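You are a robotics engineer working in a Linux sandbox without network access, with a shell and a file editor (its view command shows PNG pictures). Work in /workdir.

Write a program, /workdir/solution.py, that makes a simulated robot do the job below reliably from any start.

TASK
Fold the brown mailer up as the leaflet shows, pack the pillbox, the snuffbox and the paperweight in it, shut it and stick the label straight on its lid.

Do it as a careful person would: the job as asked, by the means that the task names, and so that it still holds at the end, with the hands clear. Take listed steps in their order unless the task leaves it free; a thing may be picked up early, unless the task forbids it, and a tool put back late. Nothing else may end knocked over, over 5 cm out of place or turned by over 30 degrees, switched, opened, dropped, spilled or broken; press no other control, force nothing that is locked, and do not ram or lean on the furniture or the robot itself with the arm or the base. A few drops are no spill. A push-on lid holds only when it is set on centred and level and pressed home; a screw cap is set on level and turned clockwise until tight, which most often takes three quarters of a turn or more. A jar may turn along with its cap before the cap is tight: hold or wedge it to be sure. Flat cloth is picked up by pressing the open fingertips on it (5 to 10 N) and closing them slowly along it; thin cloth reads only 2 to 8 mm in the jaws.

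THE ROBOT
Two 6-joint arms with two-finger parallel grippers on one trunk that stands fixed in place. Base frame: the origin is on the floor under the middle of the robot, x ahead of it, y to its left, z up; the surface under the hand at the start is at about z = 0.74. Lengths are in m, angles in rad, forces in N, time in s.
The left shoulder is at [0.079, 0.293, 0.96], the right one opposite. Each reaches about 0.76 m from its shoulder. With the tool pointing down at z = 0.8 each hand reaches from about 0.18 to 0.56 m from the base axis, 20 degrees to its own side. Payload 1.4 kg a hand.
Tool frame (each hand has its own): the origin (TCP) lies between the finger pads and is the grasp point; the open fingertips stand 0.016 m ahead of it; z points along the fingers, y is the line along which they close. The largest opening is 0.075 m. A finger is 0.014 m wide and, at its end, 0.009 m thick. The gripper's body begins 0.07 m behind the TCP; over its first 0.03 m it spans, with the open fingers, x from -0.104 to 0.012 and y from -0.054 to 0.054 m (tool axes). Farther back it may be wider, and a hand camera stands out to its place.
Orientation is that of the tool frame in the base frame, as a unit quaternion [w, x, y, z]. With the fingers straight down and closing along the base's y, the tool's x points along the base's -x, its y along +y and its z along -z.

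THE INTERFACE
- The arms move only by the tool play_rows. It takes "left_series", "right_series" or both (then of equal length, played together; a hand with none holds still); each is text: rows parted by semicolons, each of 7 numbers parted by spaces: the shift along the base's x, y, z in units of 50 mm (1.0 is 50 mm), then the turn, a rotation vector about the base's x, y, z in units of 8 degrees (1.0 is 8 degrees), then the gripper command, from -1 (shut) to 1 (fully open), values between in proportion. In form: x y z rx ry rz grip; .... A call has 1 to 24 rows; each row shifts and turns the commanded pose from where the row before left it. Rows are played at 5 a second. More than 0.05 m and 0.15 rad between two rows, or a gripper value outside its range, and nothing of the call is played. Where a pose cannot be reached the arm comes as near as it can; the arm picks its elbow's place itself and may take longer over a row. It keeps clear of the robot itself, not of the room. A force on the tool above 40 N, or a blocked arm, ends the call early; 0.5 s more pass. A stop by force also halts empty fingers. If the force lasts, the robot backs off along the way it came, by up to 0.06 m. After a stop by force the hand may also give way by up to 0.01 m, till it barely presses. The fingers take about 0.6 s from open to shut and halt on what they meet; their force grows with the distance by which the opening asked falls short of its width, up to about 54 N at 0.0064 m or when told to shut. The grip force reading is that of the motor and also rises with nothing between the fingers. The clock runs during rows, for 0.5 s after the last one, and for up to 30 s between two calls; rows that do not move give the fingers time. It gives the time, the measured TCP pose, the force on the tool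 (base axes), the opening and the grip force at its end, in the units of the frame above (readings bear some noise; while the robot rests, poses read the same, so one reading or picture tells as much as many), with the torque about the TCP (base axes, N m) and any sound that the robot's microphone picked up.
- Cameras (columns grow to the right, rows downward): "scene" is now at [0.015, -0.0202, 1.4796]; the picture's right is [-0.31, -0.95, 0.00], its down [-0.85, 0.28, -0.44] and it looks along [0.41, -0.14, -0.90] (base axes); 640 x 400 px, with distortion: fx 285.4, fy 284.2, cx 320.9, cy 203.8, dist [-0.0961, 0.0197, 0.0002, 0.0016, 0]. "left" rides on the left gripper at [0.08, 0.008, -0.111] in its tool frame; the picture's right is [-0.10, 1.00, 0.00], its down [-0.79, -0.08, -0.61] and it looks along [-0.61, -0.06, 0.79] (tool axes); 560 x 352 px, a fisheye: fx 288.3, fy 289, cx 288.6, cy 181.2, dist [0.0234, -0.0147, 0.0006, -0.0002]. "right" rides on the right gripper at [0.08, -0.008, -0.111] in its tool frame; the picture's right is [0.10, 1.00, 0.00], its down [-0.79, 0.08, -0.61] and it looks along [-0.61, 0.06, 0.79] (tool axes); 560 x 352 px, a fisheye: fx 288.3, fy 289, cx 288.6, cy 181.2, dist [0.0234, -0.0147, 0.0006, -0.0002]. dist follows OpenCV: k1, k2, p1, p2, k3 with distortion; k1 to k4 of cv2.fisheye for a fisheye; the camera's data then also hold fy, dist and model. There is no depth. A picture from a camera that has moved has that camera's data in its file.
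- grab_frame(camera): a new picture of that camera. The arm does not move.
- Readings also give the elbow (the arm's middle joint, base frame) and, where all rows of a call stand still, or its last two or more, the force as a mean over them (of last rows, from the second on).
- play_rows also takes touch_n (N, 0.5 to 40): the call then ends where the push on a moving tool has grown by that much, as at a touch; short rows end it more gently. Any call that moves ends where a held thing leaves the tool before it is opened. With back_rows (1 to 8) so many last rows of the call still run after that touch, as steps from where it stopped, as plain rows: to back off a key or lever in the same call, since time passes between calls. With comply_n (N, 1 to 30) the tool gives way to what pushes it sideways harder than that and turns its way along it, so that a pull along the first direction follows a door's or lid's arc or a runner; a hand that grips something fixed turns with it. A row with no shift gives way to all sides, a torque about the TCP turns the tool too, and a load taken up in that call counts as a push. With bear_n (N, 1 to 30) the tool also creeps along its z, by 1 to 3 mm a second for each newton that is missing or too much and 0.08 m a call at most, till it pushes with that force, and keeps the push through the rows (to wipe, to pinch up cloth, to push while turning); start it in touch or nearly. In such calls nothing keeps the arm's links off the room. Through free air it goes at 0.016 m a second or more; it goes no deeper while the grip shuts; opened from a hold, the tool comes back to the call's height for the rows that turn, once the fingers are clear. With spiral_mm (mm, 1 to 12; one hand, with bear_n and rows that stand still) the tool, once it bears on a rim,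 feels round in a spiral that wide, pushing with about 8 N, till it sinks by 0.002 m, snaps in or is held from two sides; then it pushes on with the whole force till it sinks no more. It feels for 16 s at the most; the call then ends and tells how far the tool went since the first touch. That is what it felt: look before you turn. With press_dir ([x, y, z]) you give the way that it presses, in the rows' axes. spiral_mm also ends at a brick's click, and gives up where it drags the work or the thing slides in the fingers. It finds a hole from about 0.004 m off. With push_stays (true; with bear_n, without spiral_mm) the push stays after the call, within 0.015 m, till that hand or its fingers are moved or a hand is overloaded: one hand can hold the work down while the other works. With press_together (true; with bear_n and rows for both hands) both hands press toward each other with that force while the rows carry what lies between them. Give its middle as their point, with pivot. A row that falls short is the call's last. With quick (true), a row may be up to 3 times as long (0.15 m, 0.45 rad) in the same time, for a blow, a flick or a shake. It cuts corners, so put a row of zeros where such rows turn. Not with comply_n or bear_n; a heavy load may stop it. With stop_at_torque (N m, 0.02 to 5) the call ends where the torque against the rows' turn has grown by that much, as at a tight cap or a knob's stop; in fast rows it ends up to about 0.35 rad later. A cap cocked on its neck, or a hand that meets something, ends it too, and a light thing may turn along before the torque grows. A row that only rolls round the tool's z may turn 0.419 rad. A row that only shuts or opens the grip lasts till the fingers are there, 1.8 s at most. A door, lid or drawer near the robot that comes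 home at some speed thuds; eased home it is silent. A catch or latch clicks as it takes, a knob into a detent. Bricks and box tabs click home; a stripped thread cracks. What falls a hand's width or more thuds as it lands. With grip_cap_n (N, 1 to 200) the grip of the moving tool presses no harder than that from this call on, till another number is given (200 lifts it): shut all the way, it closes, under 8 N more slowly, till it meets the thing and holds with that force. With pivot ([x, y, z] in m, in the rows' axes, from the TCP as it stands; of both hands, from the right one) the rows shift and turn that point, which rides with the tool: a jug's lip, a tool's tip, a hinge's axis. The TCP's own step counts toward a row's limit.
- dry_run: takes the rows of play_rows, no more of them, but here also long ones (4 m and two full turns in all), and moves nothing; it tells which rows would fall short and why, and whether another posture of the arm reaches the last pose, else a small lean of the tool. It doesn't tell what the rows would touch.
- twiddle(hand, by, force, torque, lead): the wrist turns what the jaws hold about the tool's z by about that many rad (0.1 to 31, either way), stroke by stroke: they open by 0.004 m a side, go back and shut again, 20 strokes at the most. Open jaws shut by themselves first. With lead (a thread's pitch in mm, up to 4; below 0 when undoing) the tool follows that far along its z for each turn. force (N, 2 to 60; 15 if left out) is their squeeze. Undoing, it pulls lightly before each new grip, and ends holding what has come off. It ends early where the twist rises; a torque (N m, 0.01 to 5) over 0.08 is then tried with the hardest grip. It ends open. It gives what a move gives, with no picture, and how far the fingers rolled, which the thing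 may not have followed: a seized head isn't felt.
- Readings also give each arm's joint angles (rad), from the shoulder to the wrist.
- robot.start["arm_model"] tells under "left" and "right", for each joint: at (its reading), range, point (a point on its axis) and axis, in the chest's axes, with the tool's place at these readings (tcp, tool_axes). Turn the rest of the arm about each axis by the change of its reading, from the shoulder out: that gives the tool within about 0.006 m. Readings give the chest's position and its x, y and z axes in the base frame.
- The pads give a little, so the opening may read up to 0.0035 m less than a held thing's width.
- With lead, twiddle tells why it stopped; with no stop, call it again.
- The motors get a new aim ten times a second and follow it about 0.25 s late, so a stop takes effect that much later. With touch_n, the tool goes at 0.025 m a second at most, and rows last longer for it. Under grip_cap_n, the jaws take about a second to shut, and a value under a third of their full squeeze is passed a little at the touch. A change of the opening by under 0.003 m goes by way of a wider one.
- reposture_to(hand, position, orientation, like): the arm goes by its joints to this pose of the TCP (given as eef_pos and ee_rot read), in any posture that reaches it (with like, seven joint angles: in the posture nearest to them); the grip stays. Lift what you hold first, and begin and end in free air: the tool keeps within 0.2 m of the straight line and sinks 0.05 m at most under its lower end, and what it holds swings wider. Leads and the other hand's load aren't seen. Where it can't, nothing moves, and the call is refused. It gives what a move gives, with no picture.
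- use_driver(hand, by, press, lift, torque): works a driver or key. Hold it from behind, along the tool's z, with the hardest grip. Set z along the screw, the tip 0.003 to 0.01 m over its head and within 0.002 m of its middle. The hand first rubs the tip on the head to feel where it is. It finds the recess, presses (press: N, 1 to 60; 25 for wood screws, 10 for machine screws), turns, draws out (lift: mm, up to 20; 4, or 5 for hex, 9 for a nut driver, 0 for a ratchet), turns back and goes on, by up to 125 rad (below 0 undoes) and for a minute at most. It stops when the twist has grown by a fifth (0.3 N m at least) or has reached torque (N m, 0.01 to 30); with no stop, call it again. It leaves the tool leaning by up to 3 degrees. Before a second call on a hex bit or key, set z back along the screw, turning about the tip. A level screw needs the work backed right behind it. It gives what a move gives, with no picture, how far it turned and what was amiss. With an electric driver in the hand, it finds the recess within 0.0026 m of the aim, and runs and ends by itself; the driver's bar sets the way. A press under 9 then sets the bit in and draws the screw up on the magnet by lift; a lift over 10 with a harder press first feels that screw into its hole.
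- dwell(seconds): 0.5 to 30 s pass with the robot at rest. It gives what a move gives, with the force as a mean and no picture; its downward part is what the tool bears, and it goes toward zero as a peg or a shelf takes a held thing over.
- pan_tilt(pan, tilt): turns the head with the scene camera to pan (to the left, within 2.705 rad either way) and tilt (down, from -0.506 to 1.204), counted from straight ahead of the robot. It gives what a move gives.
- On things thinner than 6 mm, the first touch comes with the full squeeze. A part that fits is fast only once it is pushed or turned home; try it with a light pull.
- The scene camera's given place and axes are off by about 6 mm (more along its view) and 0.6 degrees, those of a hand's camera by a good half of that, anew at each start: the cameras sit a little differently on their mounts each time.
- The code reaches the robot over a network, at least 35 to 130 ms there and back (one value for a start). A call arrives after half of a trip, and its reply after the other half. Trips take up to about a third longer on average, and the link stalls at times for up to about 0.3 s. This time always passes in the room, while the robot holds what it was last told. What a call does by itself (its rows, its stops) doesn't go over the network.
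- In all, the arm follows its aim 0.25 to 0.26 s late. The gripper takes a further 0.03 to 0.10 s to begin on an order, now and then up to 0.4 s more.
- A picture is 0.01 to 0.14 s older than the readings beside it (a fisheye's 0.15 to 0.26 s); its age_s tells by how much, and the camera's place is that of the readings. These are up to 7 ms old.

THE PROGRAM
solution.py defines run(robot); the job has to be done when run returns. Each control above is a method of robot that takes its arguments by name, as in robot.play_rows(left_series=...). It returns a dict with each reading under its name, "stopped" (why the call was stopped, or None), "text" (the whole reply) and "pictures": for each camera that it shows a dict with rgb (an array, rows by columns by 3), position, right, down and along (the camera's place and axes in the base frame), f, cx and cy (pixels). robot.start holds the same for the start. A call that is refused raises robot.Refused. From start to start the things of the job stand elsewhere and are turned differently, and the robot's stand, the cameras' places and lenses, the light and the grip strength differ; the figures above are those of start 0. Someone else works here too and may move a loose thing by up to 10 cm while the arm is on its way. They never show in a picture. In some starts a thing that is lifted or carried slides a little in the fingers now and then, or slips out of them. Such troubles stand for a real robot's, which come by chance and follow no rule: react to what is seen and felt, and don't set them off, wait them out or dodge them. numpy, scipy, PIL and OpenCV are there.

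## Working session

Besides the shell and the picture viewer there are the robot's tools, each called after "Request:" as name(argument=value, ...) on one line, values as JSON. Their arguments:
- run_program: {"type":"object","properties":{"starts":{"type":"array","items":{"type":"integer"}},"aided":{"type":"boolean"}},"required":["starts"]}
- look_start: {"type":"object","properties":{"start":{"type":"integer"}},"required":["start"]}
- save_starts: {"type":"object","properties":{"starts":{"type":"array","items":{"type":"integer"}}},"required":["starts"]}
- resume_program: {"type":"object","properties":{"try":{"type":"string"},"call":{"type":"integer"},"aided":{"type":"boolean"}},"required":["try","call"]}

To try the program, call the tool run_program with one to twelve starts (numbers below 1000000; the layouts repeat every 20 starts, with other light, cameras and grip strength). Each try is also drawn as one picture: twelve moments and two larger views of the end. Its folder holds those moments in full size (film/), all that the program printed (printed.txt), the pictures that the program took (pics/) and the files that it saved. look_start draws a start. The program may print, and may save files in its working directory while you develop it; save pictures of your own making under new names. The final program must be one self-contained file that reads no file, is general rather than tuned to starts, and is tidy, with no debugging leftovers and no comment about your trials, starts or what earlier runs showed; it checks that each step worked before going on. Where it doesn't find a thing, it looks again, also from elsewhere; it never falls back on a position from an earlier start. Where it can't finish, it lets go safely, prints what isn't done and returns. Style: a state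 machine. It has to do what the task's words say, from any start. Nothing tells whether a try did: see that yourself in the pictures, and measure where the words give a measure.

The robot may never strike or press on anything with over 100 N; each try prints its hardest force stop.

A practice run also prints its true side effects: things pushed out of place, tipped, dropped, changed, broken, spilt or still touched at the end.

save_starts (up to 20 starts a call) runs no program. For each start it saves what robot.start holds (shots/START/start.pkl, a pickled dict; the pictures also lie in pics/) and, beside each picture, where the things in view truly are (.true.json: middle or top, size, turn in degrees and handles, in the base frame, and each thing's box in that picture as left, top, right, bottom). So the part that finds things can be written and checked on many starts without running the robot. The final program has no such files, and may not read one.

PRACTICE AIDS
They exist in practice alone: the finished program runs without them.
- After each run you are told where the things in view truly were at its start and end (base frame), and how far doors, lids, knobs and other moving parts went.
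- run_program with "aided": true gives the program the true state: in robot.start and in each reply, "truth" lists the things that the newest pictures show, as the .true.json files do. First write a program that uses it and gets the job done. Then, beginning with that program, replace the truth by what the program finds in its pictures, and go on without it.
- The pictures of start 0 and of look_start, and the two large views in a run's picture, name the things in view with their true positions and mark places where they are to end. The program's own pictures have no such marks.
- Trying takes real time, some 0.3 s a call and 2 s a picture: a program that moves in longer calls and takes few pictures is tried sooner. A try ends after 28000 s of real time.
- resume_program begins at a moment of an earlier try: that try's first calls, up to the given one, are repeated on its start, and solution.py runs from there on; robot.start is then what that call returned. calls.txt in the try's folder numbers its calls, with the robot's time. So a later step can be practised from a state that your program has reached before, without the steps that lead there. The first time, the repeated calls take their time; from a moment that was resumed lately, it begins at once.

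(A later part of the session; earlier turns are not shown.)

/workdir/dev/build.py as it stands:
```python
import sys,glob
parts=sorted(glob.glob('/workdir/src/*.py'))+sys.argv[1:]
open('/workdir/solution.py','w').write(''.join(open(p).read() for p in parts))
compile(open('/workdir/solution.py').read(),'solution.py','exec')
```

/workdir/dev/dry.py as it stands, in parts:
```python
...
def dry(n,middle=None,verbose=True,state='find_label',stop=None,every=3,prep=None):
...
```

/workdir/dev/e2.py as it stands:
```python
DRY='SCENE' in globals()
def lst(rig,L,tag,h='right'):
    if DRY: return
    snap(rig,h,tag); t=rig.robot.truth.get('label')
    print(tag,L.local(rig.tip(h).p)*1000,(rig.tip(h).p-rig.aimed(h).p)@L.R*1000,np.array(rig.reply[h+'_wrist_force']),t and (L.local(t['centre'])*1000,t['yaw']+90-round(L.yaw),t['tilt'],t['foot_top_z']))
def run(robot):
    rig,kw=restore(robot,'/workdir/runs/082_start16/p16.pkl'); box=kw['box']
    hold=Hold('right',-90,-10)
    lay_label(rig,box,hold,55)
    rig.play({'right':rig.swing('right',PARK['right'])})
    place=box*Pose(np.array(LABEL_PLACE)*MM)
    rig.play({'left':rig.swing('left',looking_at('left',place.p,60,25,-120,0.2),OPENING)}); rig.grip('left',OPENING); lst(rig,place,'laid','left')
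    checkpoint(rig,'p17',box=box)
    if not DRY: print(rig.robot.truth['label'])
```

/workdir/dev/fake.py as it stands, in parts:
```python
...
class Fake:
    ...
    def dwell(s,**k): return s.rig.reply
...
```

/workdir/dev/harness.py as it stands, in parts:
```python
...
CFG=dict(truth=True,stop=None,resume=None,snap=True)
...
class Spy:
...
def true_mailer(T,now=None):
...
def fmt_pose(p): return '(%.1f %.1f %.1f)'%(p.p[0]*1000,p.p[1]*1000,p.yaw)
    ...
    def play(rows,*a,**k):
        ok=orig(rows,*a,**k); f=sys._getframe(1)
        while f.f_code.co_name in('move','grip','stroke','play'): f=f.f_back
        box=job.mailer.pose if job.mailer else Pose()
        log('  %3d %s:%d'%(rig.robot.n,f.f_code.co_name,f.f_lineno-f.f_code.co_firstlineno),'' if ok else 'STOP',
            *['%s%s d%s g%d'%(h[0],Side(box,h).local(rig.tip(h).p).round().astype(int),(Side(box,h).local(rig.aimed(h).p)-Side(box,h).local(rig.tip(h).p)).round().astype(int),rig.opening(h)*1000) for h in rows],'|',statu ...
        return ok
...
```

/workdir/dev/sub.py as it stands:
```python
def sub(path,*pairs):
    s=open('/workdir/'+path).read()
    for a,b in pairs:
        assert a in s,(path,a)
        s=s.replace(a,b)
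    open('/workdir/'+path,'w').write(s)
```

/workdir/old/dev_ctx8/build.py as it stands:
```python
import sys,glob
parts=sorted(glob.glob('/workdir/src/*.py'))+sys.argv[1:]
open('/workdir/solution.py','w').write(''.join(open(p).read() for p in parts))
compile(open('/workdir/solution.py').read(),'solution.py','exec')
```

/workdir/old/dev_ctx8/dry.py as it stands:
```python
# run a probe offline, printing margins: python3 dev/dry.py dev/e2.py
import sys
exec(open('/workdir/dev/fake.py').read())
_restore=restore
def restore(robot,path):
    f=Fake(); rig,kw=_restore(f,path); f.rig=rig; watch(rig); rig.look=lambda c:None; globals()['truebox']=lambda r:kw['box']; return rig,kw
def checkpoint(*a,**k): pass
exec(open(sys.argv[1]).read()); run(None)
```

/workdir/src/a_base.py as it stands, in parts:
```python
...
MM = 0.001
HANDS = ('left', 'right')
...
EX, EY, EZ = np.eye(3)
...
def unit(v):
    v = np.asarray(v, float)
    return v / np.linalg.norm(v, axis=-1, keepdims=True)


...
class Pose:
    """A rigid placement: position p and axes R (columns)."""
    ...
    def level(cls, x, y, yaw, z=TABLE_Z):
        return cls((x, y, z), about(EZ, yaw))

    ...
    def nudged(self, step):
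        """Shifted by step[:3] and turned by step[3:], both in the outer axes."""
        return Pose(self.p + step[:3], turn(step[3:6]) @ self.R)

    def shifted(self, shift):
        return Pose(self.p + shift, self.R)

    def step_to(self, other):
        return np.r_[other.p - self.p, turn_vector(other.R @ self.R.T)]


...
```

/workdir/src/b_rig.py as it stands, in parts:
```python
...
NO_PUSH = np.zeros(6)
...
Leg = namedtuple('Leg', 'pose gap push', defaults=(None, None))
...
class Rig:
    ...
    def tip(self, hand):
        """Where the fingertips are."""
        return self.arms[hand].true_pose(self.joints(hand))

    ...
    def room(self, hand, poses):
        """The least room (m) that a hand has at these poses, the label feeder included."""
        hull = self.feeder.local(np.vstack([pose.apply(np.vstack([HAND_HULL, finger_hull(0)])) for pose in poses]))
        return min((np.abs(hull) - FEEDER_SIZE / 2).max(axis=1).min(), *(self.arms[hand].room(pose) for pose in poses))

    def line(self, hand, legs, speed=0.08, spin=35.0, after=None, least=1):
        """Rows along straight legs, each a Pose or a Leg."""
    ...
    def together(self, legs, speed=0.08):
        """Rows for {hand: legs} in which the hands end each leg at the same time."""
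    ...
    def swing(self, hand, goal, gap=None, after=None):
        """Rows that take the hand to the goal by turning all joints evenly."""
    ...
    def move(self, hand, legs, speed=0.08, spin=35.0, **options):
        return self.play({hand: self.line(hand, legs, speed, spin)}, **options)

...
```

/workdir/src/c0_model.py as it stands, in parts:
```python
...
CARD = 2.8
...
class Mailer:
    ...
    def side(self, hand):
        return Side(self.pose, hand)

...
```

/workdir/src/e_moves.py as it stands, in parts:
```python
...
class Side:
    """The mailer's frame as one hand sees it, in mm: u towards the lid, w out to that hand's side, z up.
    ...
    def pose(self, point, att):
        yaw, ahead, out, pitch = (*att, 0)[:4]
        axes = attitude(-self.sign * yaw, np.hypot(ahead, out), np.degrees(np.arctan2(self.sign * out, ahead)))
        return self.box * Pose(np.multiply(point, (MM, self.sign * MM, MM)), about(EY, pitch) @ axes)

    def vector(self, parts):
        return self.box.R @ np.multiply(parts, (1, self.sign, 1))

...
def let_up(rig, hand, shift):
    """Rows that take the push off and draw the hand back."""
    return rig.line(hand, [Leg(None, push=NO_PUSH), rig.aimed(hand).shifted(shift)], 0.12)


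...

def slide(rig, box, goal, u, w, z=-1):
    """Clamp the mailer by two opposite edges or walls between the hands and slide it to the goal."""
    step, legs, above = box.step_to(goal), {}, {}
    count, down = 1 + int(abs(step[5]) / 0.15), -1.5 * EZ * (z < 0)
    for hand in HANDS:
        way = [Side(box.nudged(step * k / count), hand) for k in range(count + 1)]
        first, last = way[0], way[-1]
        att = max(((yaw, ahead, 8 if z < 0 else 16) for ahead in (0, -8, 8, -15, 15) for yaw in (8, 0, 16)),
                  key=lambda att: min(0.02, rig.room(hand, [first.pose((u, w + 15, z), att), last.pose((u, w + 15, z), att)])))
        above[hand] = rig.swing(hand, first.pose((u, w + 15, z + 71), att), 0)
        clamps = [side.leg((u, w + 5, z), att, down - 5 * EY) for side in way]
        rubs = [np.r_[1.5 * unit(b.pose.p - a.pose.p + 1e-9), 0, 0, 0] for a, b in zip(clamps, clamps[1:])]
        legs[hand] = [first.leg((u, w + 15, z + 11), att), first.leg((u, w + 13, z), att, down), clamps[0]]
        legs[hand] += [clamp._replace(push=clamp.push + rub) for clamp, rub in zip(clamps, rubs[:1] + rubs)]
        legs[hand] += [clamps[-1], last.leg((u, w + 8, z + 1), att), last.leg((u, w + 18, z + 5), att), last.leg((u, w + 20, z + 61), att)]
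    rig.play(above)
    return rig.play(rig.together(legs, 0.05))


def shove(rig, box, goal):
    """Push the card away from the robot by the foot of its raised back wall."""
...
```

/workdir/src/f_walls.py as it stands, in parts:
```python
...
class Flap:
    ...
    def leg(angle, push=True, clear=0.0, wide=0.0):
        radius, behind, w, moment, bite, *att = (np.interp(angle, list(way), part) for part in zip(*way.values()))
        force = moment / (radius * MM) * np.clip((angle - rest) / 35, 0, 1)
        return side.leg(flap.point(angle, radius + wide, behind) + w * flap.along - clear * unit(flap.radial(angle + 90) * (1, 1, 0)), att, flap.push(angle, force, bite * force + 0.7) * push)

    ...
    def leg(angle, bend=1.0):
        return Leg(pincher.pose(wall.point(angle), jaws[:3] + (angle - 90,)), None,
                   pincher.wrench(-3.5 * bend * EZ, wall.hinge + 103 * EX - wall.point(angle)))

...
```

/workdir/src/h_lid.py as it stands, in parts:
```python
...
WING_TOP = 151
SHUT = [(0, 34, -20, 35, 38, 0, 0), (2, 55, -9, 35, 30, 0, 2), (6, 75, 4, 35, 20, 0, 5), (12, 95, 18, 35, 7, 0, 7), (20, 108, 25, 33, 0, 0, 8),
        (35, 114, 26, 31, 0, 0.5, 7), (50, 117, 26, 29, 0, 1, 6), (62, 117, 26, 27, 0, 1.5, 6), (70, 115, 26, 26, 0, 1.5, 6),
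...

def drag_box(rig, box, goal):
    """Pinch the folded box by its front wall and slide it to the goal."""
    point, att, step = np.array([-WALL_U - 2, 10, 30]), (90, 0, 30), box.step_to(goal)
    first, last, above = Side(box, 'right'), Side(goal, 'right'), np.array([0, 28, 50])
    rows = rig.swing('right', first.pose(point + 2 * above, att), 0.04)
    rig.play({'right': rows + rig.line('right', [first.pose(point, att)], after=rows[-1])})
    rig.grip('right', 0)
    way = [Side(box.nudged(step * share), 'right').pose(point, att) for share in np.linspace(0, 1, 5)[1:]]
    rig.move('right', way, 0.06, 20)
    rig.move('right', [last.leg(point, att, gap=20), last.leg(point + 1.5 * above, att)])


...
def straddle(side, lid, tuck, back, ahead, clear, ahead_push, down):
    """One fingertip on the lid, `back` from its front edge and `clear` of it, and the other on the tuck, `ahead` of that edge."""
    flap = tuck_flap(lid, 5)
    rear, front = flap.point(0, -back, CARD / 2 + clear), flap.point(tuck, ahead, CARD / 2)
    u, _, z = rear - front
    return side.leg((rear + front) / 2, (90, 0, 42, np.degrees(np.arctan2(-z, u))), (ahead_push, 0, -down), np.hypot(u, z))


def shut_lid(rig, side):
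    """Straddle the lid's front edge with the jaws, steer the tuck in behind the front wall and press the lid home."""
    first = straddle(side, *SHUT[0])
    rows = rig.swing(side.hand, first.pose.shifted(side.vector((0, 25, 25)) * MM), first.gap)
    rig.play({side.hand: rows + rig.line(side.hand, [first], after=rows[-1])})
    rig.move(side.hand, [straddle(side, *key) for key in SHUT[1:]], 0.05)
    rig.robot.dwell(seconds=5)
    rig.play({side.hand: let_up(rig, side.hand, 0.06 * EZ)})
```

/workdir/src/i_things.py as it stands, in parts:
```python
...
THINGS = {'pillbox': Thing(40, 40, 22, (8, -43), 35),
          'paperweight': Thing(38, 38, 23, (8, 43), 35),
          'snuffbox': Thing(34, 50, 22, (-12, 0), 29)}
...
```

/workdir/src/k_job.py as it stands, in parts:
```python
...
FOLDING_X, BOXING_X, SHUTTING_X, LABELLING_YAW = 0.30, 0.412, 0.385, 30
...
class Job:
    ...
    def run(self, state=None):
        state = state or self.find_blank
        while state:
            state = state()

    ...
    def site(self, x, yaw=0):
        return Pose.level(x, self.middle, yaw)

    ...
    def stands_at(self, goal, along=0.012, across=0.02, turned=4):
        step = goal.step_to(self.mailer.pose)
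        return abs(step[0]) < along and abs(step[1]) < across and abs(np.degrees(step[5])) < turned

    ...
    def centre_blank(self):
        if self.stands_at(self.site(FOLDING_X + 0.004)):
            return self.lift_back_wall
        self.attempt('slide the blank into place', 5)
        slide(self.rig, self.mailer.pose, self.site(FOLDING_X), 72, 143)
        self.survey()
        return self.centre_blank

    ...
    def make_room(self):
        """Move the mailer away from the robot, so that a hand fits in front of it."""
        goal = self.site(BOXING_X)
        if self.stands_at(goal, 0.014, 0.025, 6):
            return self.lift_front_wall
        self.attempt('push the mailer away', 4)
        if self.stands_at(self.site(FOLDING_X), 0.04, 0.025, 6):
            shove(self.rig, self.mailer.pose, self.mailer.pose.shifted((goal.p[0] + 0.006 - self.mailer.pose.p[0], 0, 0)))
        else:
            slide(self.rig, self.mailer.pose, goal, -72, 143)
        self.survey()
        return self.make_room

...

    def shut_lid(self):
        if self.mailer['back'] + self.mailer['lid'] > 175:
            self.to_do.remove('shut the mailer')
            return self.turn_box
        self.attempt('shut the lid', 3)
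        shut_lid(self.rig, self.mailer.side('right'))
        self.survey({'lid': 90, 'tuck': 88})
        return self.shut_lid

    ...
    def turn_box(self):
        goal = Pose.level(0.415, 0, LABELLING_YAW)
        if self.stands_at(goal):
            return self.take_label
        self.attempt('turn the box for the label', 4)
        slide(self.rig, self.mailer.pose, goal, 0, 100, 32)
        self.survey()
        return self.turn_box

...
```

```bash
cd /workdir
cat > dev/x1.py <<'E'

def drag_blank(rig, box, goal, u, w, press, rub=0.5, speed=0.05):
    step, above, legs, ends = box.step_to(goal), {}, {}, {}
    count, point = 1 + int(abs(step[5]) / 0.15), np.array([u, w, CARD])
    for hand in HANDS:
        way = [Side(box.nudged(step * k / count), hand) for k in range(count + 1)]
        att = max(((yaw, ahead, 6) for ahead in (0, -8, 8, -15, 15) for yaw in (8, 0, 16, 30)),
                  key=lambda att: min(0.02, rig.room(hand, [way[0].pose(point, att), way[-1].pose(point, att)])))
        above[hand] = rig.swing(hand, way[0].pose(point + 70 * EZ, att), 0)
        stops = [side.leg(point, att, -press * EZ) for side in way]
        rubs = [np.r_[rub * press * unit(b.pose.p - a.pose.p + 1e-9), 0, 0, 0] for a, b in zip(stops, stops[1:])]
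        legs[hand] = [way[0].leg(point + 10 * EZ, att), way[0].leg(point, att), stops[0]]
        legs[hand] += [stop._replace(push=stop.push + r) for stop, r in zip(stops, rubs[:1] + rubs)]
        ends[hand] = stops[-1]
    rig.play(above)
    rig.play(rig.together({h: legs[h][:3] for h in HANDS}, 0.05))
    ok = rig.play(rig.together({h: legs[h][3:] for h in HANDS}, speed))
    legs = {}
    for hand in HANDS:
        here = Pose(np.r_[rig.tip(hand).p[:2], ends[hand].pose.p[2]], ends[hand].pose.R)
        legs[hand] = [ends[hand]._replace(pose=here), Leg(None, push=NO_PUSH), here.shifted(0.06 * EZ)]
    rig.play(rig.together(legs, 0.1))
    return ok

def trial(job):
    rig=job.rig
    for press,goal in ((4,(0.30,0.122,0)),(4,(0.36,0.04,20)),(7,(0.27,0.1,-20)),(2.5,(0.30,0.03,0)),(4,(0.30,0.05,2)),(7,(0.30,0.122,0))):
        g=Pose.level(*goal); drag_blank(rig,job.mailer.pose,g,72,110,press)
        job.mailer=true_mailer(rig.robot.truth,rig.robot.now)
        print(press,goal,fmt_pose(job.mailer.pose))
CFG.update(resume='/workdir/runs/084_start12/ck_118.pkl',before=trial,stop='centre_blank')
E
python3 dev/build.py dev/harness.py dev/x1.py
```

```text
(no output)
```

Request:
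resume_program(try="084_start12", call=118, aided=true)

```text
start 12: the program ran to its end; ended at 207 s after 24 calls; force stops 0; side effects: none; picture: runs/085_start12/film.png
truly, at the start (base frame, m): brown mailer middle [0.285, 0.063, 0.741], turned -117.0 degrees; pillbox middle [0.279, 0.43, 0.751], turned 85.0 degrees; brown mailer inside top [0.289, 0.061, 0.743], turned -117.0 degrees; snuffbox middle [0.295, 0.307, 0.751], turned -13.0 degrees; paperweight middle [0.383, 0.391, 0.751], turned -144.0 degrees; label middle [0.251, -0.25, 0.815], turned -125.0 degrees; label feeder middle [0.288, -0.276, 0.777], turned -125.0 degrees; brown mailer left inner wall middle [0.37, 0.23, 0.741], turned to -0.0 degrees (shut 90.0, open 0.0); brown mailer left wall top middle [0.357, 0.203, 0.741], turned to -0.0 degrees (shut 90.0, open 0.0); brown mailer left front ear middle [0.27, 0.203, 0.741], turned to -0.0 degrees (shut 90.0, open 0.0); brown mailer left outer wall middle [0.343, 0.175, 0.741], turned to -0.0 degrees (shut 90.0, open 0.0); brown mailer left back ear middle [0.408, 0.132, 0.741], turned to 0.0 degrees (shut 90.0, open 0.0); brown mailer right lid wing middle [0.376, -0.103, 0.741], turned to 0.0 degrees (shut 90.0, open 0.0); brown mailer right inner wall middle [0.2, -0.103, 0.741], turned to 0.0 degrees (shut 90.0, open 0.0); brown mailer right back ear middle [0.301, -0.076, 0.741], turned to 0.0 degrees (shut 90.0, open 0.0); brown mailer right wall top middle [0.214, -0.076, 0.741], turned to -0.0 degrees (shut 90.0, open 0.0)
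truly, at the end (base frame, m): brown mailer middle [0.301, 0.103, 0.742], turned -90.0 degrees; pillbox middle [0.469, 0.446, 0.751], turned 130.0 degrees; brown mailer inside top [0.305, 0.103, 0.743], turned -90.0 degrees; snuffbox middle [0.542, 0.448, 0.751], turned -105.0 degrees; paperweight middle [0.393, 0.448, 0.751], turned -145.0 degrees; label middle [0.251, -0.25, 0.815], turned -125.0 degrees; brown mailer left back ear middle [0.378, 0.22, 0.741], turned to -0.0 degrees (shut 90.0, open 0.0); brown mailer right back ear middle [0.38, -0.014, 0.742], turned to 0.0 degrees (shut 90.0, open 0.0); brown mailer left outer wall middle [0.301, 0.229, 0.742], turned to 0.0 degrees (shut 90.0, open 0.0); brown mailer right outer wall middle [0.302, -0.023, 0.742], turned to 0.1 degrees (shut 90.0, open 0.0); brown mailer left wall top middle [0.301, 0.259, 0.742], turned to 0.0 degrees (shut 90.0, open 0.0); brown mailer left lid wing middle [0.458, 0.21, 0.742], turned to 0.1 degrees (shut 90.0, open 0.0); brown mailer right lid wing middle [0.459, -0.004, 0.742], turned to 0.1 degrees (shut 90.0, open 0.0); brown mailer right wall top middle [0.302, -0.054, 0.742], turned to 0.0 degrees (shut 90.0, open 0.0); brown mailer left inner wall middle [0.3, 0.289, 0.742], turned to 0.0 degrees (shut 90.0, open 0.0); brown mailer back wall middle [0.381, 0.103, 0.742], turned to 0.0 degrees (shut 90.0, open 0.0)
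truly, parts that move: brown mailer left inner wall turns from 90 (shut) to 0 (open) degrees: -0 at the start, -0 to -0 on the way, 0 at the end; brown mailer left wall top turns from 90 (shut) to 0 (open) degrees: -0 at the start, -0 to -0 on the way, 0 at the end; brown mailer left front ear turns from 90 (shut) to 0 (open) degrees: -0 at the start, -0 to -0 on the way, -0 at the end; brown mailer left outer wall turns from 90 (shut) to 0 (open) degrees: -0 at the start, -0 to 0.1 on the way, 0 at the end; brown mailer left back ear turns from 90 (shut) to 0 (open) degrees: 0 at the start, 0 to 0 on the way, -0 at the end; brown mailer right lid wing turns from 90 (shut) to 0 (open) degrees: 0 at the start, 0 to 0.1 on the way, 0.1 at the end; brown mailer right inner wall turns from 90 (shut) to 0 (open) degrees: 0 at the start, 0 to 0 on the way, 0 at the end; brown mailer right back ear turns from 90 (shut) to 0 (open) degrees: 0 at the start, -0.1 to 0 on the way, 0 at the end
4 (0.3, 0.122, 0) (297.4 107.9 -4.9)
4 (0.36, 0.04, 20) (327.9 63.8 7.7)
7 (0.27, 0.1, -20) (273.2 90.9 -14.3)
2.5 (0.3, 0.03, 0) (287.3 52.2 -7.1)
4 (0.3, 0.05, 2) (297.0 51.3 -0.3)
7 (0.3, 0.122, 0) (301.4 102.6 0.3)
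end at centre_blank t=206 real=103 cpu=9  | (301.4 102.6 0.3)
repeats {'clear the table': 3}
```

```bash
cd /workdir; grep drag_blank runs/085_start12/log.txt | cut -c1-200
```

```text
  119 drag_blank:13  l[ 71 109  71] d[1 1 2] g0 r[ 74 109  74] d[-2  1 -2] g0 |  | (285.3 63.3 -27.1)
  120 drag_blank:14  l[ 71 111   2] d[ 1 -1  1] g0 r[ 73 111   1] d[-1 -1  1] g0 |  | (285.3 63.3 -27.1)
  121 drag_blank:15  l[  1 193   2] d[-1 -3  1] g0 r[100   8   2] d[ 1 -2  1] g0 |  | (297.0 107.8 -5.0)
  122 drag_blank:20  l[  0 194  62] d[ 1 -1  1] g0 r[99 10 60] d[ 1 -2  3] g0 |  | (297.4 107.9 -4.9)
  123 drag_blank:13  l[ 73 111  72] d[-1 -1  0] g0 r[ 71 109  72] d[1 1 1] g0 |  | (297.4 108.0 -4.8)
  124 drag_blank:14  l[ 72 112   1] d[ 0 -2  1] g0 r[ 71 111   2] d[ 1 -1  1] g0 |  | (297.4 108.0 -4.8)
  125 drag_blank:15  l[88 71  2] d[-1 -4  0] g0 r[177 132   0] d[ 3 -1  2] g0 |  | (327.9 63.4 7.7)
  126 drag_blank:20  l[88 75 61] d[ 0 -4  2] g0 r[174 132  62] d[2 0 0] g0 |  | (327.9 63.8 7.7)
  127 drag_blank:13  l[ 73 111  72] d[-1 -1  1] g0 r[ 73 108  72] d[-1  2  1] g0 |  | (327.9 63.8 7.7)
  128 drag_blank:14  l[ 73 112   1] d[-1 -2  1] g0 r[ 72 109   2] d[0 1 1] g0 |  | (327.9 63.8 7.7)
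  129 drag_blank:15  l[ 56 110   2] d[ 7 -2  1] g0 r[-38  90   2] d[-2 -3  1] g0 |  | (273.2 90.8 -14.2)
  130 drag_blank:20  l[ 55 112  61] d[ 0 -2  2] g0 r[-38  93  61] d[-1 -3  2] g0 |  | (273.2 90.9 -14.3)
  131 drag_blank:13  l[ 72 111  72] d[ 0 -1  1] g0 r[ 71 110  73] d[1 0 0] g0 |  | (273.2 90.9 -14.3)
  132 drag_blank:14  l[ 72 111   2] d[ 0 -1  1] g0 r[ 72 111   2] d[ 0 -1  1] g0 |  | (273.2 90.9 -14.3)
  133 drag_blank:15  l[84 77  2] d[-1 -5  0] g0 r[138 143   2] d[-1 -2  1] g0 |  | (287.3 52.2 -7.1)
  134 drag_blank:20  l[84 82 60] d[ 1 -5  3] g0 r[138 143  62] d[0 0 1] g0 |  | (287.3 52.2 -7.1)
  135 drag_blank:13  l[ 73 113  71] d[-1 -3  2] g0 r[ 72 110  71] d[0 0 1] g0 |  | (287.3 52.2 -7.1)
  136 drag_blank:14  l[ 73 113   2] d[-1 -3  1] g0 r[ 72 110   2] d[0 0 1] g0 |  | (287.3 52.2 -7.1)
  137 drag_blank:15  l[ 69 123   2] d[-2 -4  1] g0 r[101  99   2] d[ 0 -1  0] g0 |  | (297.0 51.3 -0.3)
  138 drag_blank:20  l[ 69 124  60] d[ 0 -1  3] g0 r[101  99  62] d[0 0 1] g0 |  | (297.0 51.3 -0.3)
  139 drag_blank:13  l[ 72 112  70] d[ 0 -2  3] g0 r[ 70 110  71] d[2 0 2] g0 |  | (297.0 51.3 -0.3)
  140 drag_blank:14  l[ 73 112   1] d[-1 -2  1] g0 r[ 72 109   1] d[0 1 1] g0 |  | (297.0 51.3 -0.3)
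  141 drag_blank:15  l[ 78 180   2] d[-4  1  1] g0 r[77 43  2] d[-2 -4  1] g0 |  | (301.1 102.0 0.3)
  142 drag_blank:20  l[ 79 181  60] d[-1 -1  3] g0 r[78 45 61] d[-1 -2  2] g0 |  | (301.4 102.6 0.3)
```

```bash
cd /workdir; grep "shut_lid\|fold_tuck:1[468]" runs/084_start0/log.txt | cut -c1-200; ls runs/079_start16; cat runs/079_start16/printed.txt | tail -22 | cut -c1-200; grep "^==" runs/084_start3/log.txt | cut -c1-200 | tail -26
```

```text
  470 fold_tuck:14  r[ 51  35 155] d[0 0 2] g1 | F=89 B=86 lid=4 tuck=80 Lw=84 Rw=84 | (387.9 -1.0 -1.2)
  472 fold_tuck:16  r[ 53  37 161] d[ 0 -2  0] g1 | F=89 B=86 lid=3 tuck=46 Lw=84 Rw=84 | (386.4 -1.6 -0.8)
  474 fold_tuck:18  r[  6  36 206] d[ 3 -1 -1] g29 | F=89 B=86 lid=1 tuck=45 Lw=84 Rw=84 | (386.4 -1.6 -0.8)
  480 shut_lid:4  r[ 61   8 185] d[ 2 -3 -4] g59 | F=89 B=86 lid=1 tuck=54 Lw=84 Rw=84 | (387.1 -0.7 -0.6)
  482 shut_lid:5  r[-44   9  58] d[-2 -4  1] g43 | F=82 B=91 lid=91 tuck=88 Lw=89 Rw=89 | (379.3 -2.3 -2.6)
  484 shut_lid:7  r[-43   6 120] d[-2 -1 -1] g43 | F=82 B=91 lid=91 tuck=88 Lw=89 Rw=89 | (379.3 -2.2 -2.6)
== shut_lid from call 479 t=853 real=1173: F=82 B=91 lid=91 tuck=88 LFe=90 LBe=89 Lw=89 Lo=90 Lt=81 Li=98 RFe=90 RBe=89 Rw=89 Ro=90 Rt=82 Ri=98 | (379.4 -2.2 -2.7)
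calls.txt
film.png
p14.pkl
printed.txt
snap_shut.pkl
solution.py
((2, 55), array([ 50.,   5., 171.]), 61) l [-146.  401.  232.] r [ 47.   6. 168.] | B=84 Llidw=82 lid=4 Rlidw=83 tuck=74 | box [386 1 741] 0 t0
((6, 75), array([ 36.,   5., 158.]), 57) l [-146.  401.  232.] r [ 30.   7. 148.] | B=87 F=89 Llidw=82 lid=8 Rlidw=83 tuck=92 | box [386 1 741] 0 t0
((12, 95), array([ 21.,   5., 141.]), 46) l [-146.  401.  232.] r [ 13.  10. 131.] | B=91 F=89 Llidw=82 lid=12 Rlidw=83 tuck=105 | box [386 1 741] 0 t0
((20, 108), array([ 10.,   5., 129.]), 37) l [-146.  401.  232.] r [  8.  10. 123.] | B=91 F=89 Llidw=82 lid=19 Rlidw=83 tuck=113 | box [385 1 741] 0 t0
((35, 114), array([ -5.,   5., 115.]), 34) l [-146.  401.  232.] r [ -1.  10. 112.] | B=91 F=89 Llidw=82 lid=29 Rlidw=83 tuck=128 | box [384 1 741] 0 t0
((50, 117), array([-18.,   5.,  98.]), 31) l [-146.  401.  232.] r [ -1.  10. 106.] | B=91 F=89 Llidw=82 lid=29 Rlidw=83 tuck=139 | box [382 1 741] 0 t0
   [call 334] stopped in row 2 (right hand): the held thing left the tool; the commanded pose is now the measured one ['stopped in row 2 (right hand): the held thing left the tool; the commanded pose 
((62, 117), array([-25.,   5.,  84.]), 30) l [-145.  401.  232.] r [ -5.   6. 102.] | B=91 F=89 Llidw=83 lid=32 Rlidw=84 tuck=146 | box [379 3 741] -5 t0
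((70, 115), array([-29.,   5.,  73.]), 30) l [-145.  401.  232.] r [-15.   6.  84.] | B=91 F=89 Llidw=87 lid=47 Rlidw=87 tuck=145 | box [377 2 741] -4 t0
((75, 58), array([-41.,   5.,  72.]), 45) l [-145.  401.  232.] r [-33.   6.  73.] | B=91 F=89 Llidw=87 lid=66 Rlidw=88 tuck=112 | box [376 2 741] -5 t0
((83, 18), array([-45.,   5.,  66.]), 47) l [-145.  401.  232.] r [-43.   9.  60.] | B=91 F=89 Llidw=88 lid=86 Rlidw=88 tuck=92 | box [375 2 741] -5 t0
((90, -10), array([-45.,   5.,  59.]), 44) l [-145.  401.  232.] r [-42.   9.  58.] | B=91 F=89 Llidw=88 lid=91 Rlidw=88 tuck=88 | box [375 2 741] -5 t0
held l [-145.  401.  232.] r [-42.   9.  58.] | B=91 F=89 Llidw=88 lid=91 Rlidw=88 tuck=88 | box [375 2 741] -5 t0
let up l [-145.  401.  232.] r [-45.   6. 118.] | B=91 F=89 lid=91 Rlidw=88 tuck=88 | box [375 2 741] -5 t0
end l [-145.  400.  230.] r [-145.  399.  231.] | Llidw=88 Rlidw=88 | box [375 2 741] -5 t0
CHECKPOINT p14 call 347
== lift_back_wall from call 142 t=237 real=328: B=27 Rw=1 | (309.6 -18.0 2.6)
== raise_back_wall from call 157 t=274 real=375: B=151 lid=1 LBe=-22 RBe=-22 Rw=1 | (309.2 -20.0 2.4)
== make_room from call 169 t=291 real=393: B=77 LBe=-22 RBe=-22 Rw=1 | (410.6 -20.8 6.0)
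== make_room from call 177 t=303 real=410: B=77 LBe=-22 RBe=-22 Rw=1 | (413.0 -1.7 1.8)
== lift_front_wall from call 185 t=342 real=458: F=51 B=75 LBe=-15 RBe=-17 Rw=1 | (407.0 -3.4 2.2)
== raise_front_wall from call 203 t=377 real=498: F=87 B=75 LFe=-10 LBe=-16 RFe=-10 RBe=-17 Rw=1 | (407.0 -3.4 2.2)
== fold_ears from call 216 t=424 real=557: F=84 B=79 LFe=-10 LBe=-17 RFe=86 RBe=88 Rw=1 | (406.8 -3.3 2.3)
== fold_ears from call 233 t=471 real=616: F=84 B=79 LFe=86 LBe=84 RFe=86 RBe=88 Rw=1 | (406.2 -3.4 2.4)
== fold_sides from call 250 t=497 real=647: F=87 B=89 lid=2 LFe=86 LBe=84 RFe=86 RBe=88 Rw=2 | (406.0 -3.4 2.4)
== fold_sides from call 264 t=521 real=678: F=87 B=88 lid=1 LFe=86 LBe=84 RFe=86 RBe=88 Rw=2 Rt=14 | (408.8 -4.7 3.2)
== fold_sides from call 276 t=547 real=709: F=87 B=88 lid=1 LFe=86 LBe=84 RFe=86 RBe=88 Rw=1 Ro=45 Rt=16 Ri=1 | (403.0 4.0 1.2)
== fold_sides from call 288 t=583 real=761: F=87 B=88 lid=1 LFe=86 LBe=84 RFe=89 RBe=89 Rw=1 Ro=90 Rt=81 Ri=98 | (405.2 4.1 -0.2)
== fold_sides from call 308 t=607 real=793: F=87 B=88 lid=1 LFe=86 LBe=84 Lt=14 RFe=89 RBe=89 Rw=1 Ro=90 Rt=81 Ri=98 | (406.2 4.3 -0.6)
== fold_sides from call 320 t=634 real=830: F=87 B=88 LFe=86 LBe=84 Lo=44 Lt=15 Li=1 RFe=89 RBe=89 Rw=1 Ro=90 Rt=81 Ri=98 | (402.2 -10.2 2.6)
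== fold_sides from call 332 t=671 real=888: F=87 B=88 LFe=89 LBe=89 Lo=90 Lt=80 Li=100 RFe=89 RBe=89 Rw=1 Ro=90 Rt=81 Ri=98 | (404.2 -12.1 4.0)
== pack_things from call 352 t=698 real=927: F=87 B=88 LFe=89 LBe=89 Lo=90 Lt=80 Li=100 RFe=89 RBe=89 Rw=1 Ro=90 Rt=81 Ri=98 | (404.1 -13.0 4.3)
== pack_things from call 372 t=725 real=963: F=87 B=88 LFe=89 LBe=89 Lo=90 Lt=80 Li=99 RFe=89 RBe=89 Rw=1 Ro=90 Rt=81 Ri=98 | (401.9 -6.8 2.5)
== pack_things from call 392 t=750 real=1000: F=87 B=88 LFe=89 LBe=89 Lo=90 Lt=80 Li=99 RFe=89 RBe=89 Rw=1 Ro=90 Rt=81 Ri=98 | (401.9 -6.8 2.5)
== pack_things from call 412 t=753 real=1007: F=87 B=88 LFe=89 LBe=89 Lo=90 Lt=80 Li=99 RFe=89 RBe=89 Rw=1 Ro=90 Rt=81 Ri=98 | (401.9 -6.8 2.6)
== place_box from call 416 t=767 real=1030: F=89 B=88 LFe=89 LBe=89 Lo=90 Lt=81 Li=99 RFe=89 RBe=89 Rw=1 Ro=90 Rt=81 Ri=98 | (387.0 -0.4 -0.6)
== fold_wings from call 425 t=796 real=1075: F=89 B=88 lid=1 tuck=-1 LFe=89 LBe=89 Lw=84 Lo=90 Lt=81 Li=98 RFe=89 RBe=89 Rw=1 Ro=90 Rt=81 Ri=98 | (389.7 2.0 2.0)
== fold_wings from call 439 t=826 real=1124: F=89 B=88 lid=1 tuck=-4 LFe=89 LBe=89 Lw=84 Lo=90 Lt=81 Li=98 RFe=89 RBe=89 Rw=85 Ro=90 Rt=81 Ri=98 | (389.1 1.4 0.7)
== fold_tuck from call 453 t=849 real=1158: F=89 B=88 lid=1 tuck=44 LFe=89 LBe=89 Lw=84 Lo=90 Lt=81 Li=98 RFe=89 RBe=89 Rw=84 Ro=90 Rt=81 Ri=98 | (389.9 2.0 0.5)
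== shut_lid from call 466 t=871 real=1194: F=91 B=91 lid=54 tuck=40 LFe=89 LBe=89 Lw=88 Lo=90 Lt=81 Li=98 RFe=89 RBe=89 Rw=88 Ro=90 Rt=81 Ri=98 | (390.4 3.2 0.3)
== shut_lid from call 476 t=893 real=1224: F=91 B=91 lid=54 tuck=40 LFe=89 LBe=89 Lw=88 Lo=90 Lt=81 Li=98 RFe=89 RBe=89 Rw=88 Ro=90 Rt=81 Ri=98 | (367.8 8.1 -10.9)
== shut_lid from call 486 t=915 real=1253: F=91 B=91 lid=54 tuck=40 LFe=89 LBe=89 Lw=88 Lo=90 Lt=81 Li=98 RFe=89 RBe=89 Rw=88 Ro=90 Rt=81 Ri=98 | (347.2 22.8 -21.3)
```

```bash
cd /workdir
python3 - <<'E'
import sys,re; sys.path.insert(0,'dev')
from sub import sub
s=open('src/e_moves.py').read()
i=s.index('def slide(')
s=s[:i]+'''def drag_blank(rig, box, goal, point, atts):
    """Press on the card with both hands and draw it to the goal. It slips, so the hands go a little farther."""
    step, above, legs, ends = box.step_to(goal) / DRAG_FOLLOWS, {}, {}, {}
    count, point = 1 + int(abs(step[5]) / 0.15), np.r_[point, CARD]
    for hand in HANDS:
        way = [Side(box.nudged(step * k / count), hand) for k in range(count + 1)]
        att = max(atts, key=lambda att: min(0.02, rig.room(hand, [way[0].pose(point, att), way[-1].pose(point, att)])))
        above[hand] = rig.swing(hand, way[0].pose(point + 70 * EZ, att), 0)
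        stops = [side.leg(point, att, -7 * EZ) for side in way]
        rubs = [np.r_[3.5 * unit(b.pose.p - a.pose.p + 1e-9), 0, 0, 0] for a, b in zip(stops, stops[1:])]
        legs[hand] = [way[0].leg(point + 10 * EZ, att), way[0].leg(point, att), stops[0]]
        legs[hand] += [stop._replace(push=stop.push + rub) for stop, rub in zip(stops, rubs[:1] + rubs)]
        legs[hand] += [stops[-1], Leg(None, push=NO_PUSH), way[-1].pose(point + 60 * EZ, att)]
    rig.play(above)
    return rig.play(rig.together(legs, 0.06))


def slide_box(rig, box, goal):
    """Clamp the shut box between the hands by its side walls and slide it to the goal."""
    step, legs, above = box.step_to(goal), {}, {}
    count, wall = 1 + int(abs(step[5]) / 0.15), np.array([0, 100, 32])
    for hand in HANDS:
        way = [Side(box.nudged(step * k / count), hand) for k in range(count + 1)]
        first, last = way[0], way[-1]
        att = max(((yaw, ahead, 16) for ahead in (0, -8, 8, -15, 15) for yaw in (8, 0, 16)),
                  key=lambda att: min(0.02, rig.room(hand, [first.pose(wall + 15 * EY, att), last.pose(wall + 15 * EY, att)])))
        above[hand] = rig.swing(hand, first.pose(wall + (0, 15, 71), att), 0)
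        clamps = [side.leg(wall + 5 * EY, att, -5 * EY) for side in way]
        rubs = [np.r_[1.5 * unit(b.pose.p - a.pose.p + 1e-9), 0, 0, 0] for a, b in zip(clamps, clamps[1:])]
        legs[hand] = [first.leg(wall + (0, 15, 11), att), first.leg(wall + 13 * EY, att), clamps[0]]
        legs[hand] += [clamp._replace(push=clamp.push + rub) for clamp, rub in zip(clamps, rubs[:1] + rubs)]
        legs[hand] += [clamps[-1], *(last.leg(wall + way_out, att) for way_out in ((0, 8, 1), (0, 18, 5), (0, 20, 61)))]
    rig.play(above)
    return rig.play(rig.together(legs, 0.05))
'''
s=s.replace("def drag_blank","DRAG_FOLLOWS = 0.82\n\n\ndef drag_blank").replace("legs, ends = box.step_to(goal) / DRAG_FOLLOWS, {}, {}, {}","legs = box.step_to(goal) / DRAG_FOLLOWS, {}, {}")
open('src/e_moves.py','w').write(s)
sub('src/k_job.py',("""        slide(self.rig, self.mailer.pose, self.site(FOLDING_X), 72, 143)
""","""        point = np.clip((0.37 - self.mailer.pose.p[0]) / MM, 10, 120), 80
        atts = [(yaw, ahead, 10) for ahead in (0, -8, 8, -15, 15) for yaw in (8, 0, 20)]
        drag_blank(self.rig, self.mailer.pose, self.site(FOLDING_X + 0.002), point, atts)
"""),("""        if self.stands_at(self.site(FOLDING_X), 0.04, 0.025, 6):
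            shove(self.rig, self.mailer.pose, self.mailer.pose.shifted((goal.p[0] + 0.006 - self.mailer.pose.p[0], 0, 0)))
        else:
            slide(self.rig, self.mailer.pose, goal, -72, 143)
""","""        drag_blank(self.rig, self.mailer.pose, goal, (-22, 188), [(yaw, ahead, 14) for ahead in (0, 8, -8) for yaw in (8, 0, 20)])
"""),("slide(self.rig, self.mailer.pose, goal, 0, 100, 32)","slide_box(self.rig, self.mailer.pose, goal)"))
s=open('src/h_lid.py').read()
i=s.index('SHUT = ['); j=s.index('def drag_box')
s=s[:i]+'''SQUEEZE = [(0, 34, -20, 35, 38, 0, 0), (2, 55, -9, 35, 30, 0, 2), (6, 75, 4, 35, 20, 0, 5), (12, 95, 18, 35, 7, 0, 7), (17, 108, 25, 33, 0, 0, 8),
           (17, 130, 27, 30, 0, 0, 7), (17, 150, 28, 28, 0, 0, 5)]
LOWER = [(20, 122, 28, 28, 0, 0, 4), (35, 120, 28, 28, 0, 0.5, 5), (50, 120, 28, 28, 0, 0.5, 5), (62, 119, 28, 27, 0, 0.5, 5), (70, 117, 28, 26, 0, 0.5, 5)]
PRESS_HOME = [(75, 58, 28, 24, 0, 0, 5), (83, 18, 27, 22, 0, 0, 6), (90, -10, 26, 20, 0, 0, 10)]


'''+s[j:]
i=s.index('def shut_lid')
s=s[:i]+'''def shut_lid(rig, side):
    """Straddle the lid's front edge with the jaws, crease the tuck, steer it in behind the front wall and press the lid home."""
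    first = straddle(side, *SQUEEZE[0])
    rows = rig.swing(side.hand, first.pose.shifted(side.vector((0, 25, 25)) * MM), first.gap)
    rig.play({side.hand: rows + rig.line(side.hand, [first], after=rows[-1])})
    rig.move(side.hand, [straddle(side, *key) for key in SQUEEZE[1:5]], 0.05)
    rig.move(side.hand, [straddle(side, *key) for key in SQUEEZE[5:]], 0.03, 15)
    rig.robot.dwell(seconds=4)
    rig.move(side.hand, [straddle(side, *key) for key in LOWER[:2]], 0.05)
    rig.move(side.hand, [straddle(side, *key) for key in LOWER[2:]], 0.05)
    low = straddle(side, *LOWER[-1])
    for more in (3, 6, 9):
        if rig.tip(side.hand).p[2] > low.pose.p[2] + 0.003:
            rig.move(side.hand, [low._replace(push=low.push - more * np.r_[EZ, 0, 0, 0])])
    rig.move(side.hand, [straddle(side, *key) for key in PRESS_HOME], 0.05)
    rig.robot.dwell(seconds=5)
    rig.play({side.hand: let_up(rig, side.hand, 0.06 * EZ)})
'''
open('src/h_lid.py','w').write(s)
E
cat dev/dry.py | cut -c1-220 | head -70
```

```text
# whole job offline on a layout: python3 dev/dry.py N [middle] ; prints tight margins
import sys
exec(open('/workdir/dev/fake.py').read())
CFG['snap']=False
def dry(n,middle=None,verbose=True,state='find_label',stop=None,every=3,prep=None):
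    T=things(n); f=Fake(); f.start=start(n); job=Job(f); rig=f.rig=job.rig; JOB[0]=job; rig.look=lambda *a,**k:None
    m=T['brown mailer']; W=dict(m=Mailer(Pose.level(*m['centre'][:2],m['yaw']+90)),spots={k:Pose.level(*T[k]['centre'][:2],T[k]['yaw']) for k in THINGS},
        label=Pose.level(*T['label']['centre'][:2],T['label']['yaw']+90,LABEL_Z),held=None)
    job.mailer=W['m']; job.label=W['label']; G=globals(); saved={k:G[k] for k in('slide','shove','drag_box','carry','pick')}
    for k in('slide','shove','drag_box'):
        def w(rig,box,goal,*a,k=k): saved[k](rig,box,goal,*a); W['m']=Mailer(goal.shifted((-0.008*(k=='shove'),0,0)),W['m'].angles)
        G[k]=w
    def pick_(rig,spot,grasp):
        W['held']=min(W['spots'],key=lambda k:np.linalg.norm(W['spots'][k].p-spot)); W['g']=grasp; G['holds']=lambda *a:True
        if verbose: print('  pick',W['held'],spot*1000,grasp)
        return saved['pick'](rig,spot,grasp)
    def carry_(rig,grasp,way):
        r=saved['carry'](rig,grasp,way); p=(way[-1]*Pose((0,0,-0.006))).p; s=W['spots'][W['held']]
        W['spots'][W['held']]=Pose.level(*p[:2],s.yaw+np.degrees(np.arctan2(-way[-1].R[0,1],way[-1].R[1,1]))-W['g'].yaw); return r
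    G['pick'],G['carry']=pick_,carry_
    class E(TrueEyes):
        def survey(s,mailer,expected): s.watch(mailer.pose); W['m']=W['m'].folded(expected); return W['m']
    G['true_spots']=lambda r:dict(W['spots']); G['true_label']=lambda r:W['label']
    job.eyes=E(rig); orig=rig.play; out=[]; seen=set(); low={h:[] for h in HANDS}; feeder=W['label']*Pose((0.0453,0,-0.0375))
    def play(rows,*a,**k):
        N=max(len(r) for r in rows.values()); R={h:(rows[h]+[rows[h][-1]]*N)[:N] if h in rows else [rig.row[h]]*N for h in HANDS}; M={}
        fr=sys._getframe(1)
        while fr.f_code.co_name in('move','grip','stroke','play'): fr=fr.f_back
        name=fr.f_code.co_name; tag='%s/%s:%d'%(W['state'],name,fr.f_lineno-fr.f_code.co_firstlineno)
        def note(k,v,w=''):
            if k not in M or v<M[k][0]: M[k]=(v,w)
        sc=Scene(W['m'].pose,W['m'].angles)
        for i in sorted(set(list(range(0,N,every))+[N-1])):
            C={}
            for h in HANDS:
                r=R[h][i]; tip,P,A=rig.arms[h].chain(r.joints); d=np.c_[np.cross(A,tip.p-P),A]@r.push/JOINT_STIFFNESS; C[h]=r.joints+d/max(1,np.abs(d).max()/MOST_LEAD)
            for h in rows:
                r=R[h][i]; lim=rig.arms[h].limits; mm=np.minimum(C[h]-lim[:,0],lim[:,1]-C[h]); note(h[0]+'.lim',np.degrees(mm.min())*2+12*(mm.argmin()==5),'j%d'%(mm.argmin()+1)); note(h[0]+'.block',*blockm(h,C[h],r.gap))
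                pose=rig.arms[h].true_pose(r.joints); pcs=hand_pieces(pose,r.gap); P=np.vstack([T_.apply(p.pts) for _,T_,p in pcs]); L=links(h,r.joints)
                low[h].append((tag,P[P[:,2]<0.83],W['m'].pose))
                note(h[0]+'.table',min(T_.apply(p.v)[:,2].min() for n_,T_,p in pcs if n_ not in('tip','finger'))*1000-740)
                if name!='take_label': note(h[0]+'.feeder',min((np.abs(feeder.local(P))-(.06,.059,.0375)).max(axis=1).min(),((np.abs(feeder.local(L[:,:3]))-(.06,.059,.0375)).max(axis=1)-L[:,3]).min())*1000)
                for k_,s in W['spots'].items():
                    if name not in('pick','carry') or k_!=W['held']:
                        if W['state'] not in('turn_box','place_box') and not inside(s.p,W['m'].pose): note(h[0]+'.'+k_,np.maximum(np.linalg.norm((P-s.p)[:,:2],axis=1)-.022,P[:,2]-.763).min()*1000)
                if name in SWINGS or (name,fr.f_lineno-fr.f_code.co_firstlineno) in SWINGS: note(h[0]+'.card',*clear(h,pose,r.gap,sc,(),r.joints)[0]['card'])
            l,r=R['left'][i],R['right'][i]
            if np.linalg.norm(rig.arms['left'].read_pose(l.joints).p-rig.arms['right'].read_pose(r.joints).p)<0.33:
                for nm,a_,b_ in (('cmd',C['left'],C['right']),('real',l.joints,r.joints)):
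                    c=clear('left',ARMS['left'].read_pose(a_),l.gap,EMPTY,(),a_,('right',ARMS['right'].read_pose(b_),r.gap,b_))[0]['other']; note(nm,c[0]+15,c[1])
        t={k:v for k,v in M.items() if v[0]<(7 if 'card' in k else 12) and not (k[1:]=='.card' and (name in('block_box','unblock_box') or v[0]>=0 and (W['state']=='fold_sides' or name=='carry')))}
        if tag in seen: t={}
        seen.add(tag) if t and name not in('pick','carry','look_closely') else 0
        if t: out.append((tag,t)); verbose and print('%-38s'%tag,fmt(t))
        return orig(rows,*a,**k)
    rig.play=play; W['state']='park'; park(rig)
    if prep: prep(job,W)
    try:
        while state and state!=stop:
            W['state']=state; nxt=getattr(job,state)(); state=nxt and nxt.__name__
            if middle is not None: job.middle=middle
    except Failure as e: print('FAILURE',state,e)
    G.update(saved); print('layout',n,'middle %.3f'%job.middle,job.hold)
    return out,low,job
SWINGS={'park','hold_down','find_things','look_closely','look_at_label','find_label','leave_floor','block_box','unblock_box','carry','pack','stick_label'}
if __name__=='__main__' and len(sys.argv)>1 and sys.argv[0].endswith('dry.py'):
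    out,low,job=dry(int(sys.argv[1]),float(sys.argv[2]) if len(sys.argv)>2 else None)
    pickle.dump(low,open('/tmp/low%s.pkl'%sys.argv[1],'wb'))
```

```bash
cd /workdir; python3 - <<'E'
import sys; sys.path.insert(0,'dev')
from sub import sub
sub('dev/dry.py',("('slide','shove','drag_box','carry','pick')","('slide_box','drag_blank','drag_box','carry','pick')"),("for k in('slide','shove','drag_box')","for k in('slide_box','drag_blank','drag_box')"),("goal.shifted((-0.008*(k=='shove'),0,0))","goal"))
E
(for n in 12 3; do python3 dev/dry.py $n 2>&1 | grep "centre_blank\|make_room\|shut_lid\|FAIL\|layout\|Error" | cut -c1-200; done) &
cat > /tmp/d.py <<'E'
exec(open('/workdir/dev/dry.py').read().split("if __name__")[0])
for n in (0,1,2,4,5,6,7,8,9,10,11,13,14,15,16,17,18,19):
    def prep(job,W):
        for k,y in zip(THINGS,(0.38,0.46,0.54)): W['spots'][k]=Pose.level(y,0.47,0)
    out,low,job=dry(n,verbose=False,stop='lift_back_wall',prep=prep)
    for tag,t in out:
        if 'drag' in tag: print('  ',tag,fmt(t))
E
python3 /tmp/d.py 2>&1 | cut -c1-170; wait
```

```text
layout 0 middle 0.000 None
layout 1 middle 0.139 None
layout 2 middle 0.000 None
layout 4 middle 0.000 None
layout 5 middle 0.000 None
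layout 6 middle 0.050 None
layout 7 middle 0.024 None
layout 8 middle 0.045 None
layout 9 middle 0.132 None
layout 10 middle 0.000 None
layout 11 middle 0.000 None
   centre_blank/drag_blank:14 l.block -18(cam)
layout 13 middle 0.094 None
layout 14 middle 0.120 None
layout 15 middle 0.000 None
   centre_blank/drag_blank:14 l.block 9(cam)
layout 16 middle 0.027 None
layout 17 middle 0.047 None
layout 18 middle 0.000 None
layout 19 middle 0.000 None
layout 12 middle 0.122 Hold(roll=90, slant=0, pitch=25)
layout 3 middle 0.000 Hold(roll=-90, slant=0, pitch=55)
```

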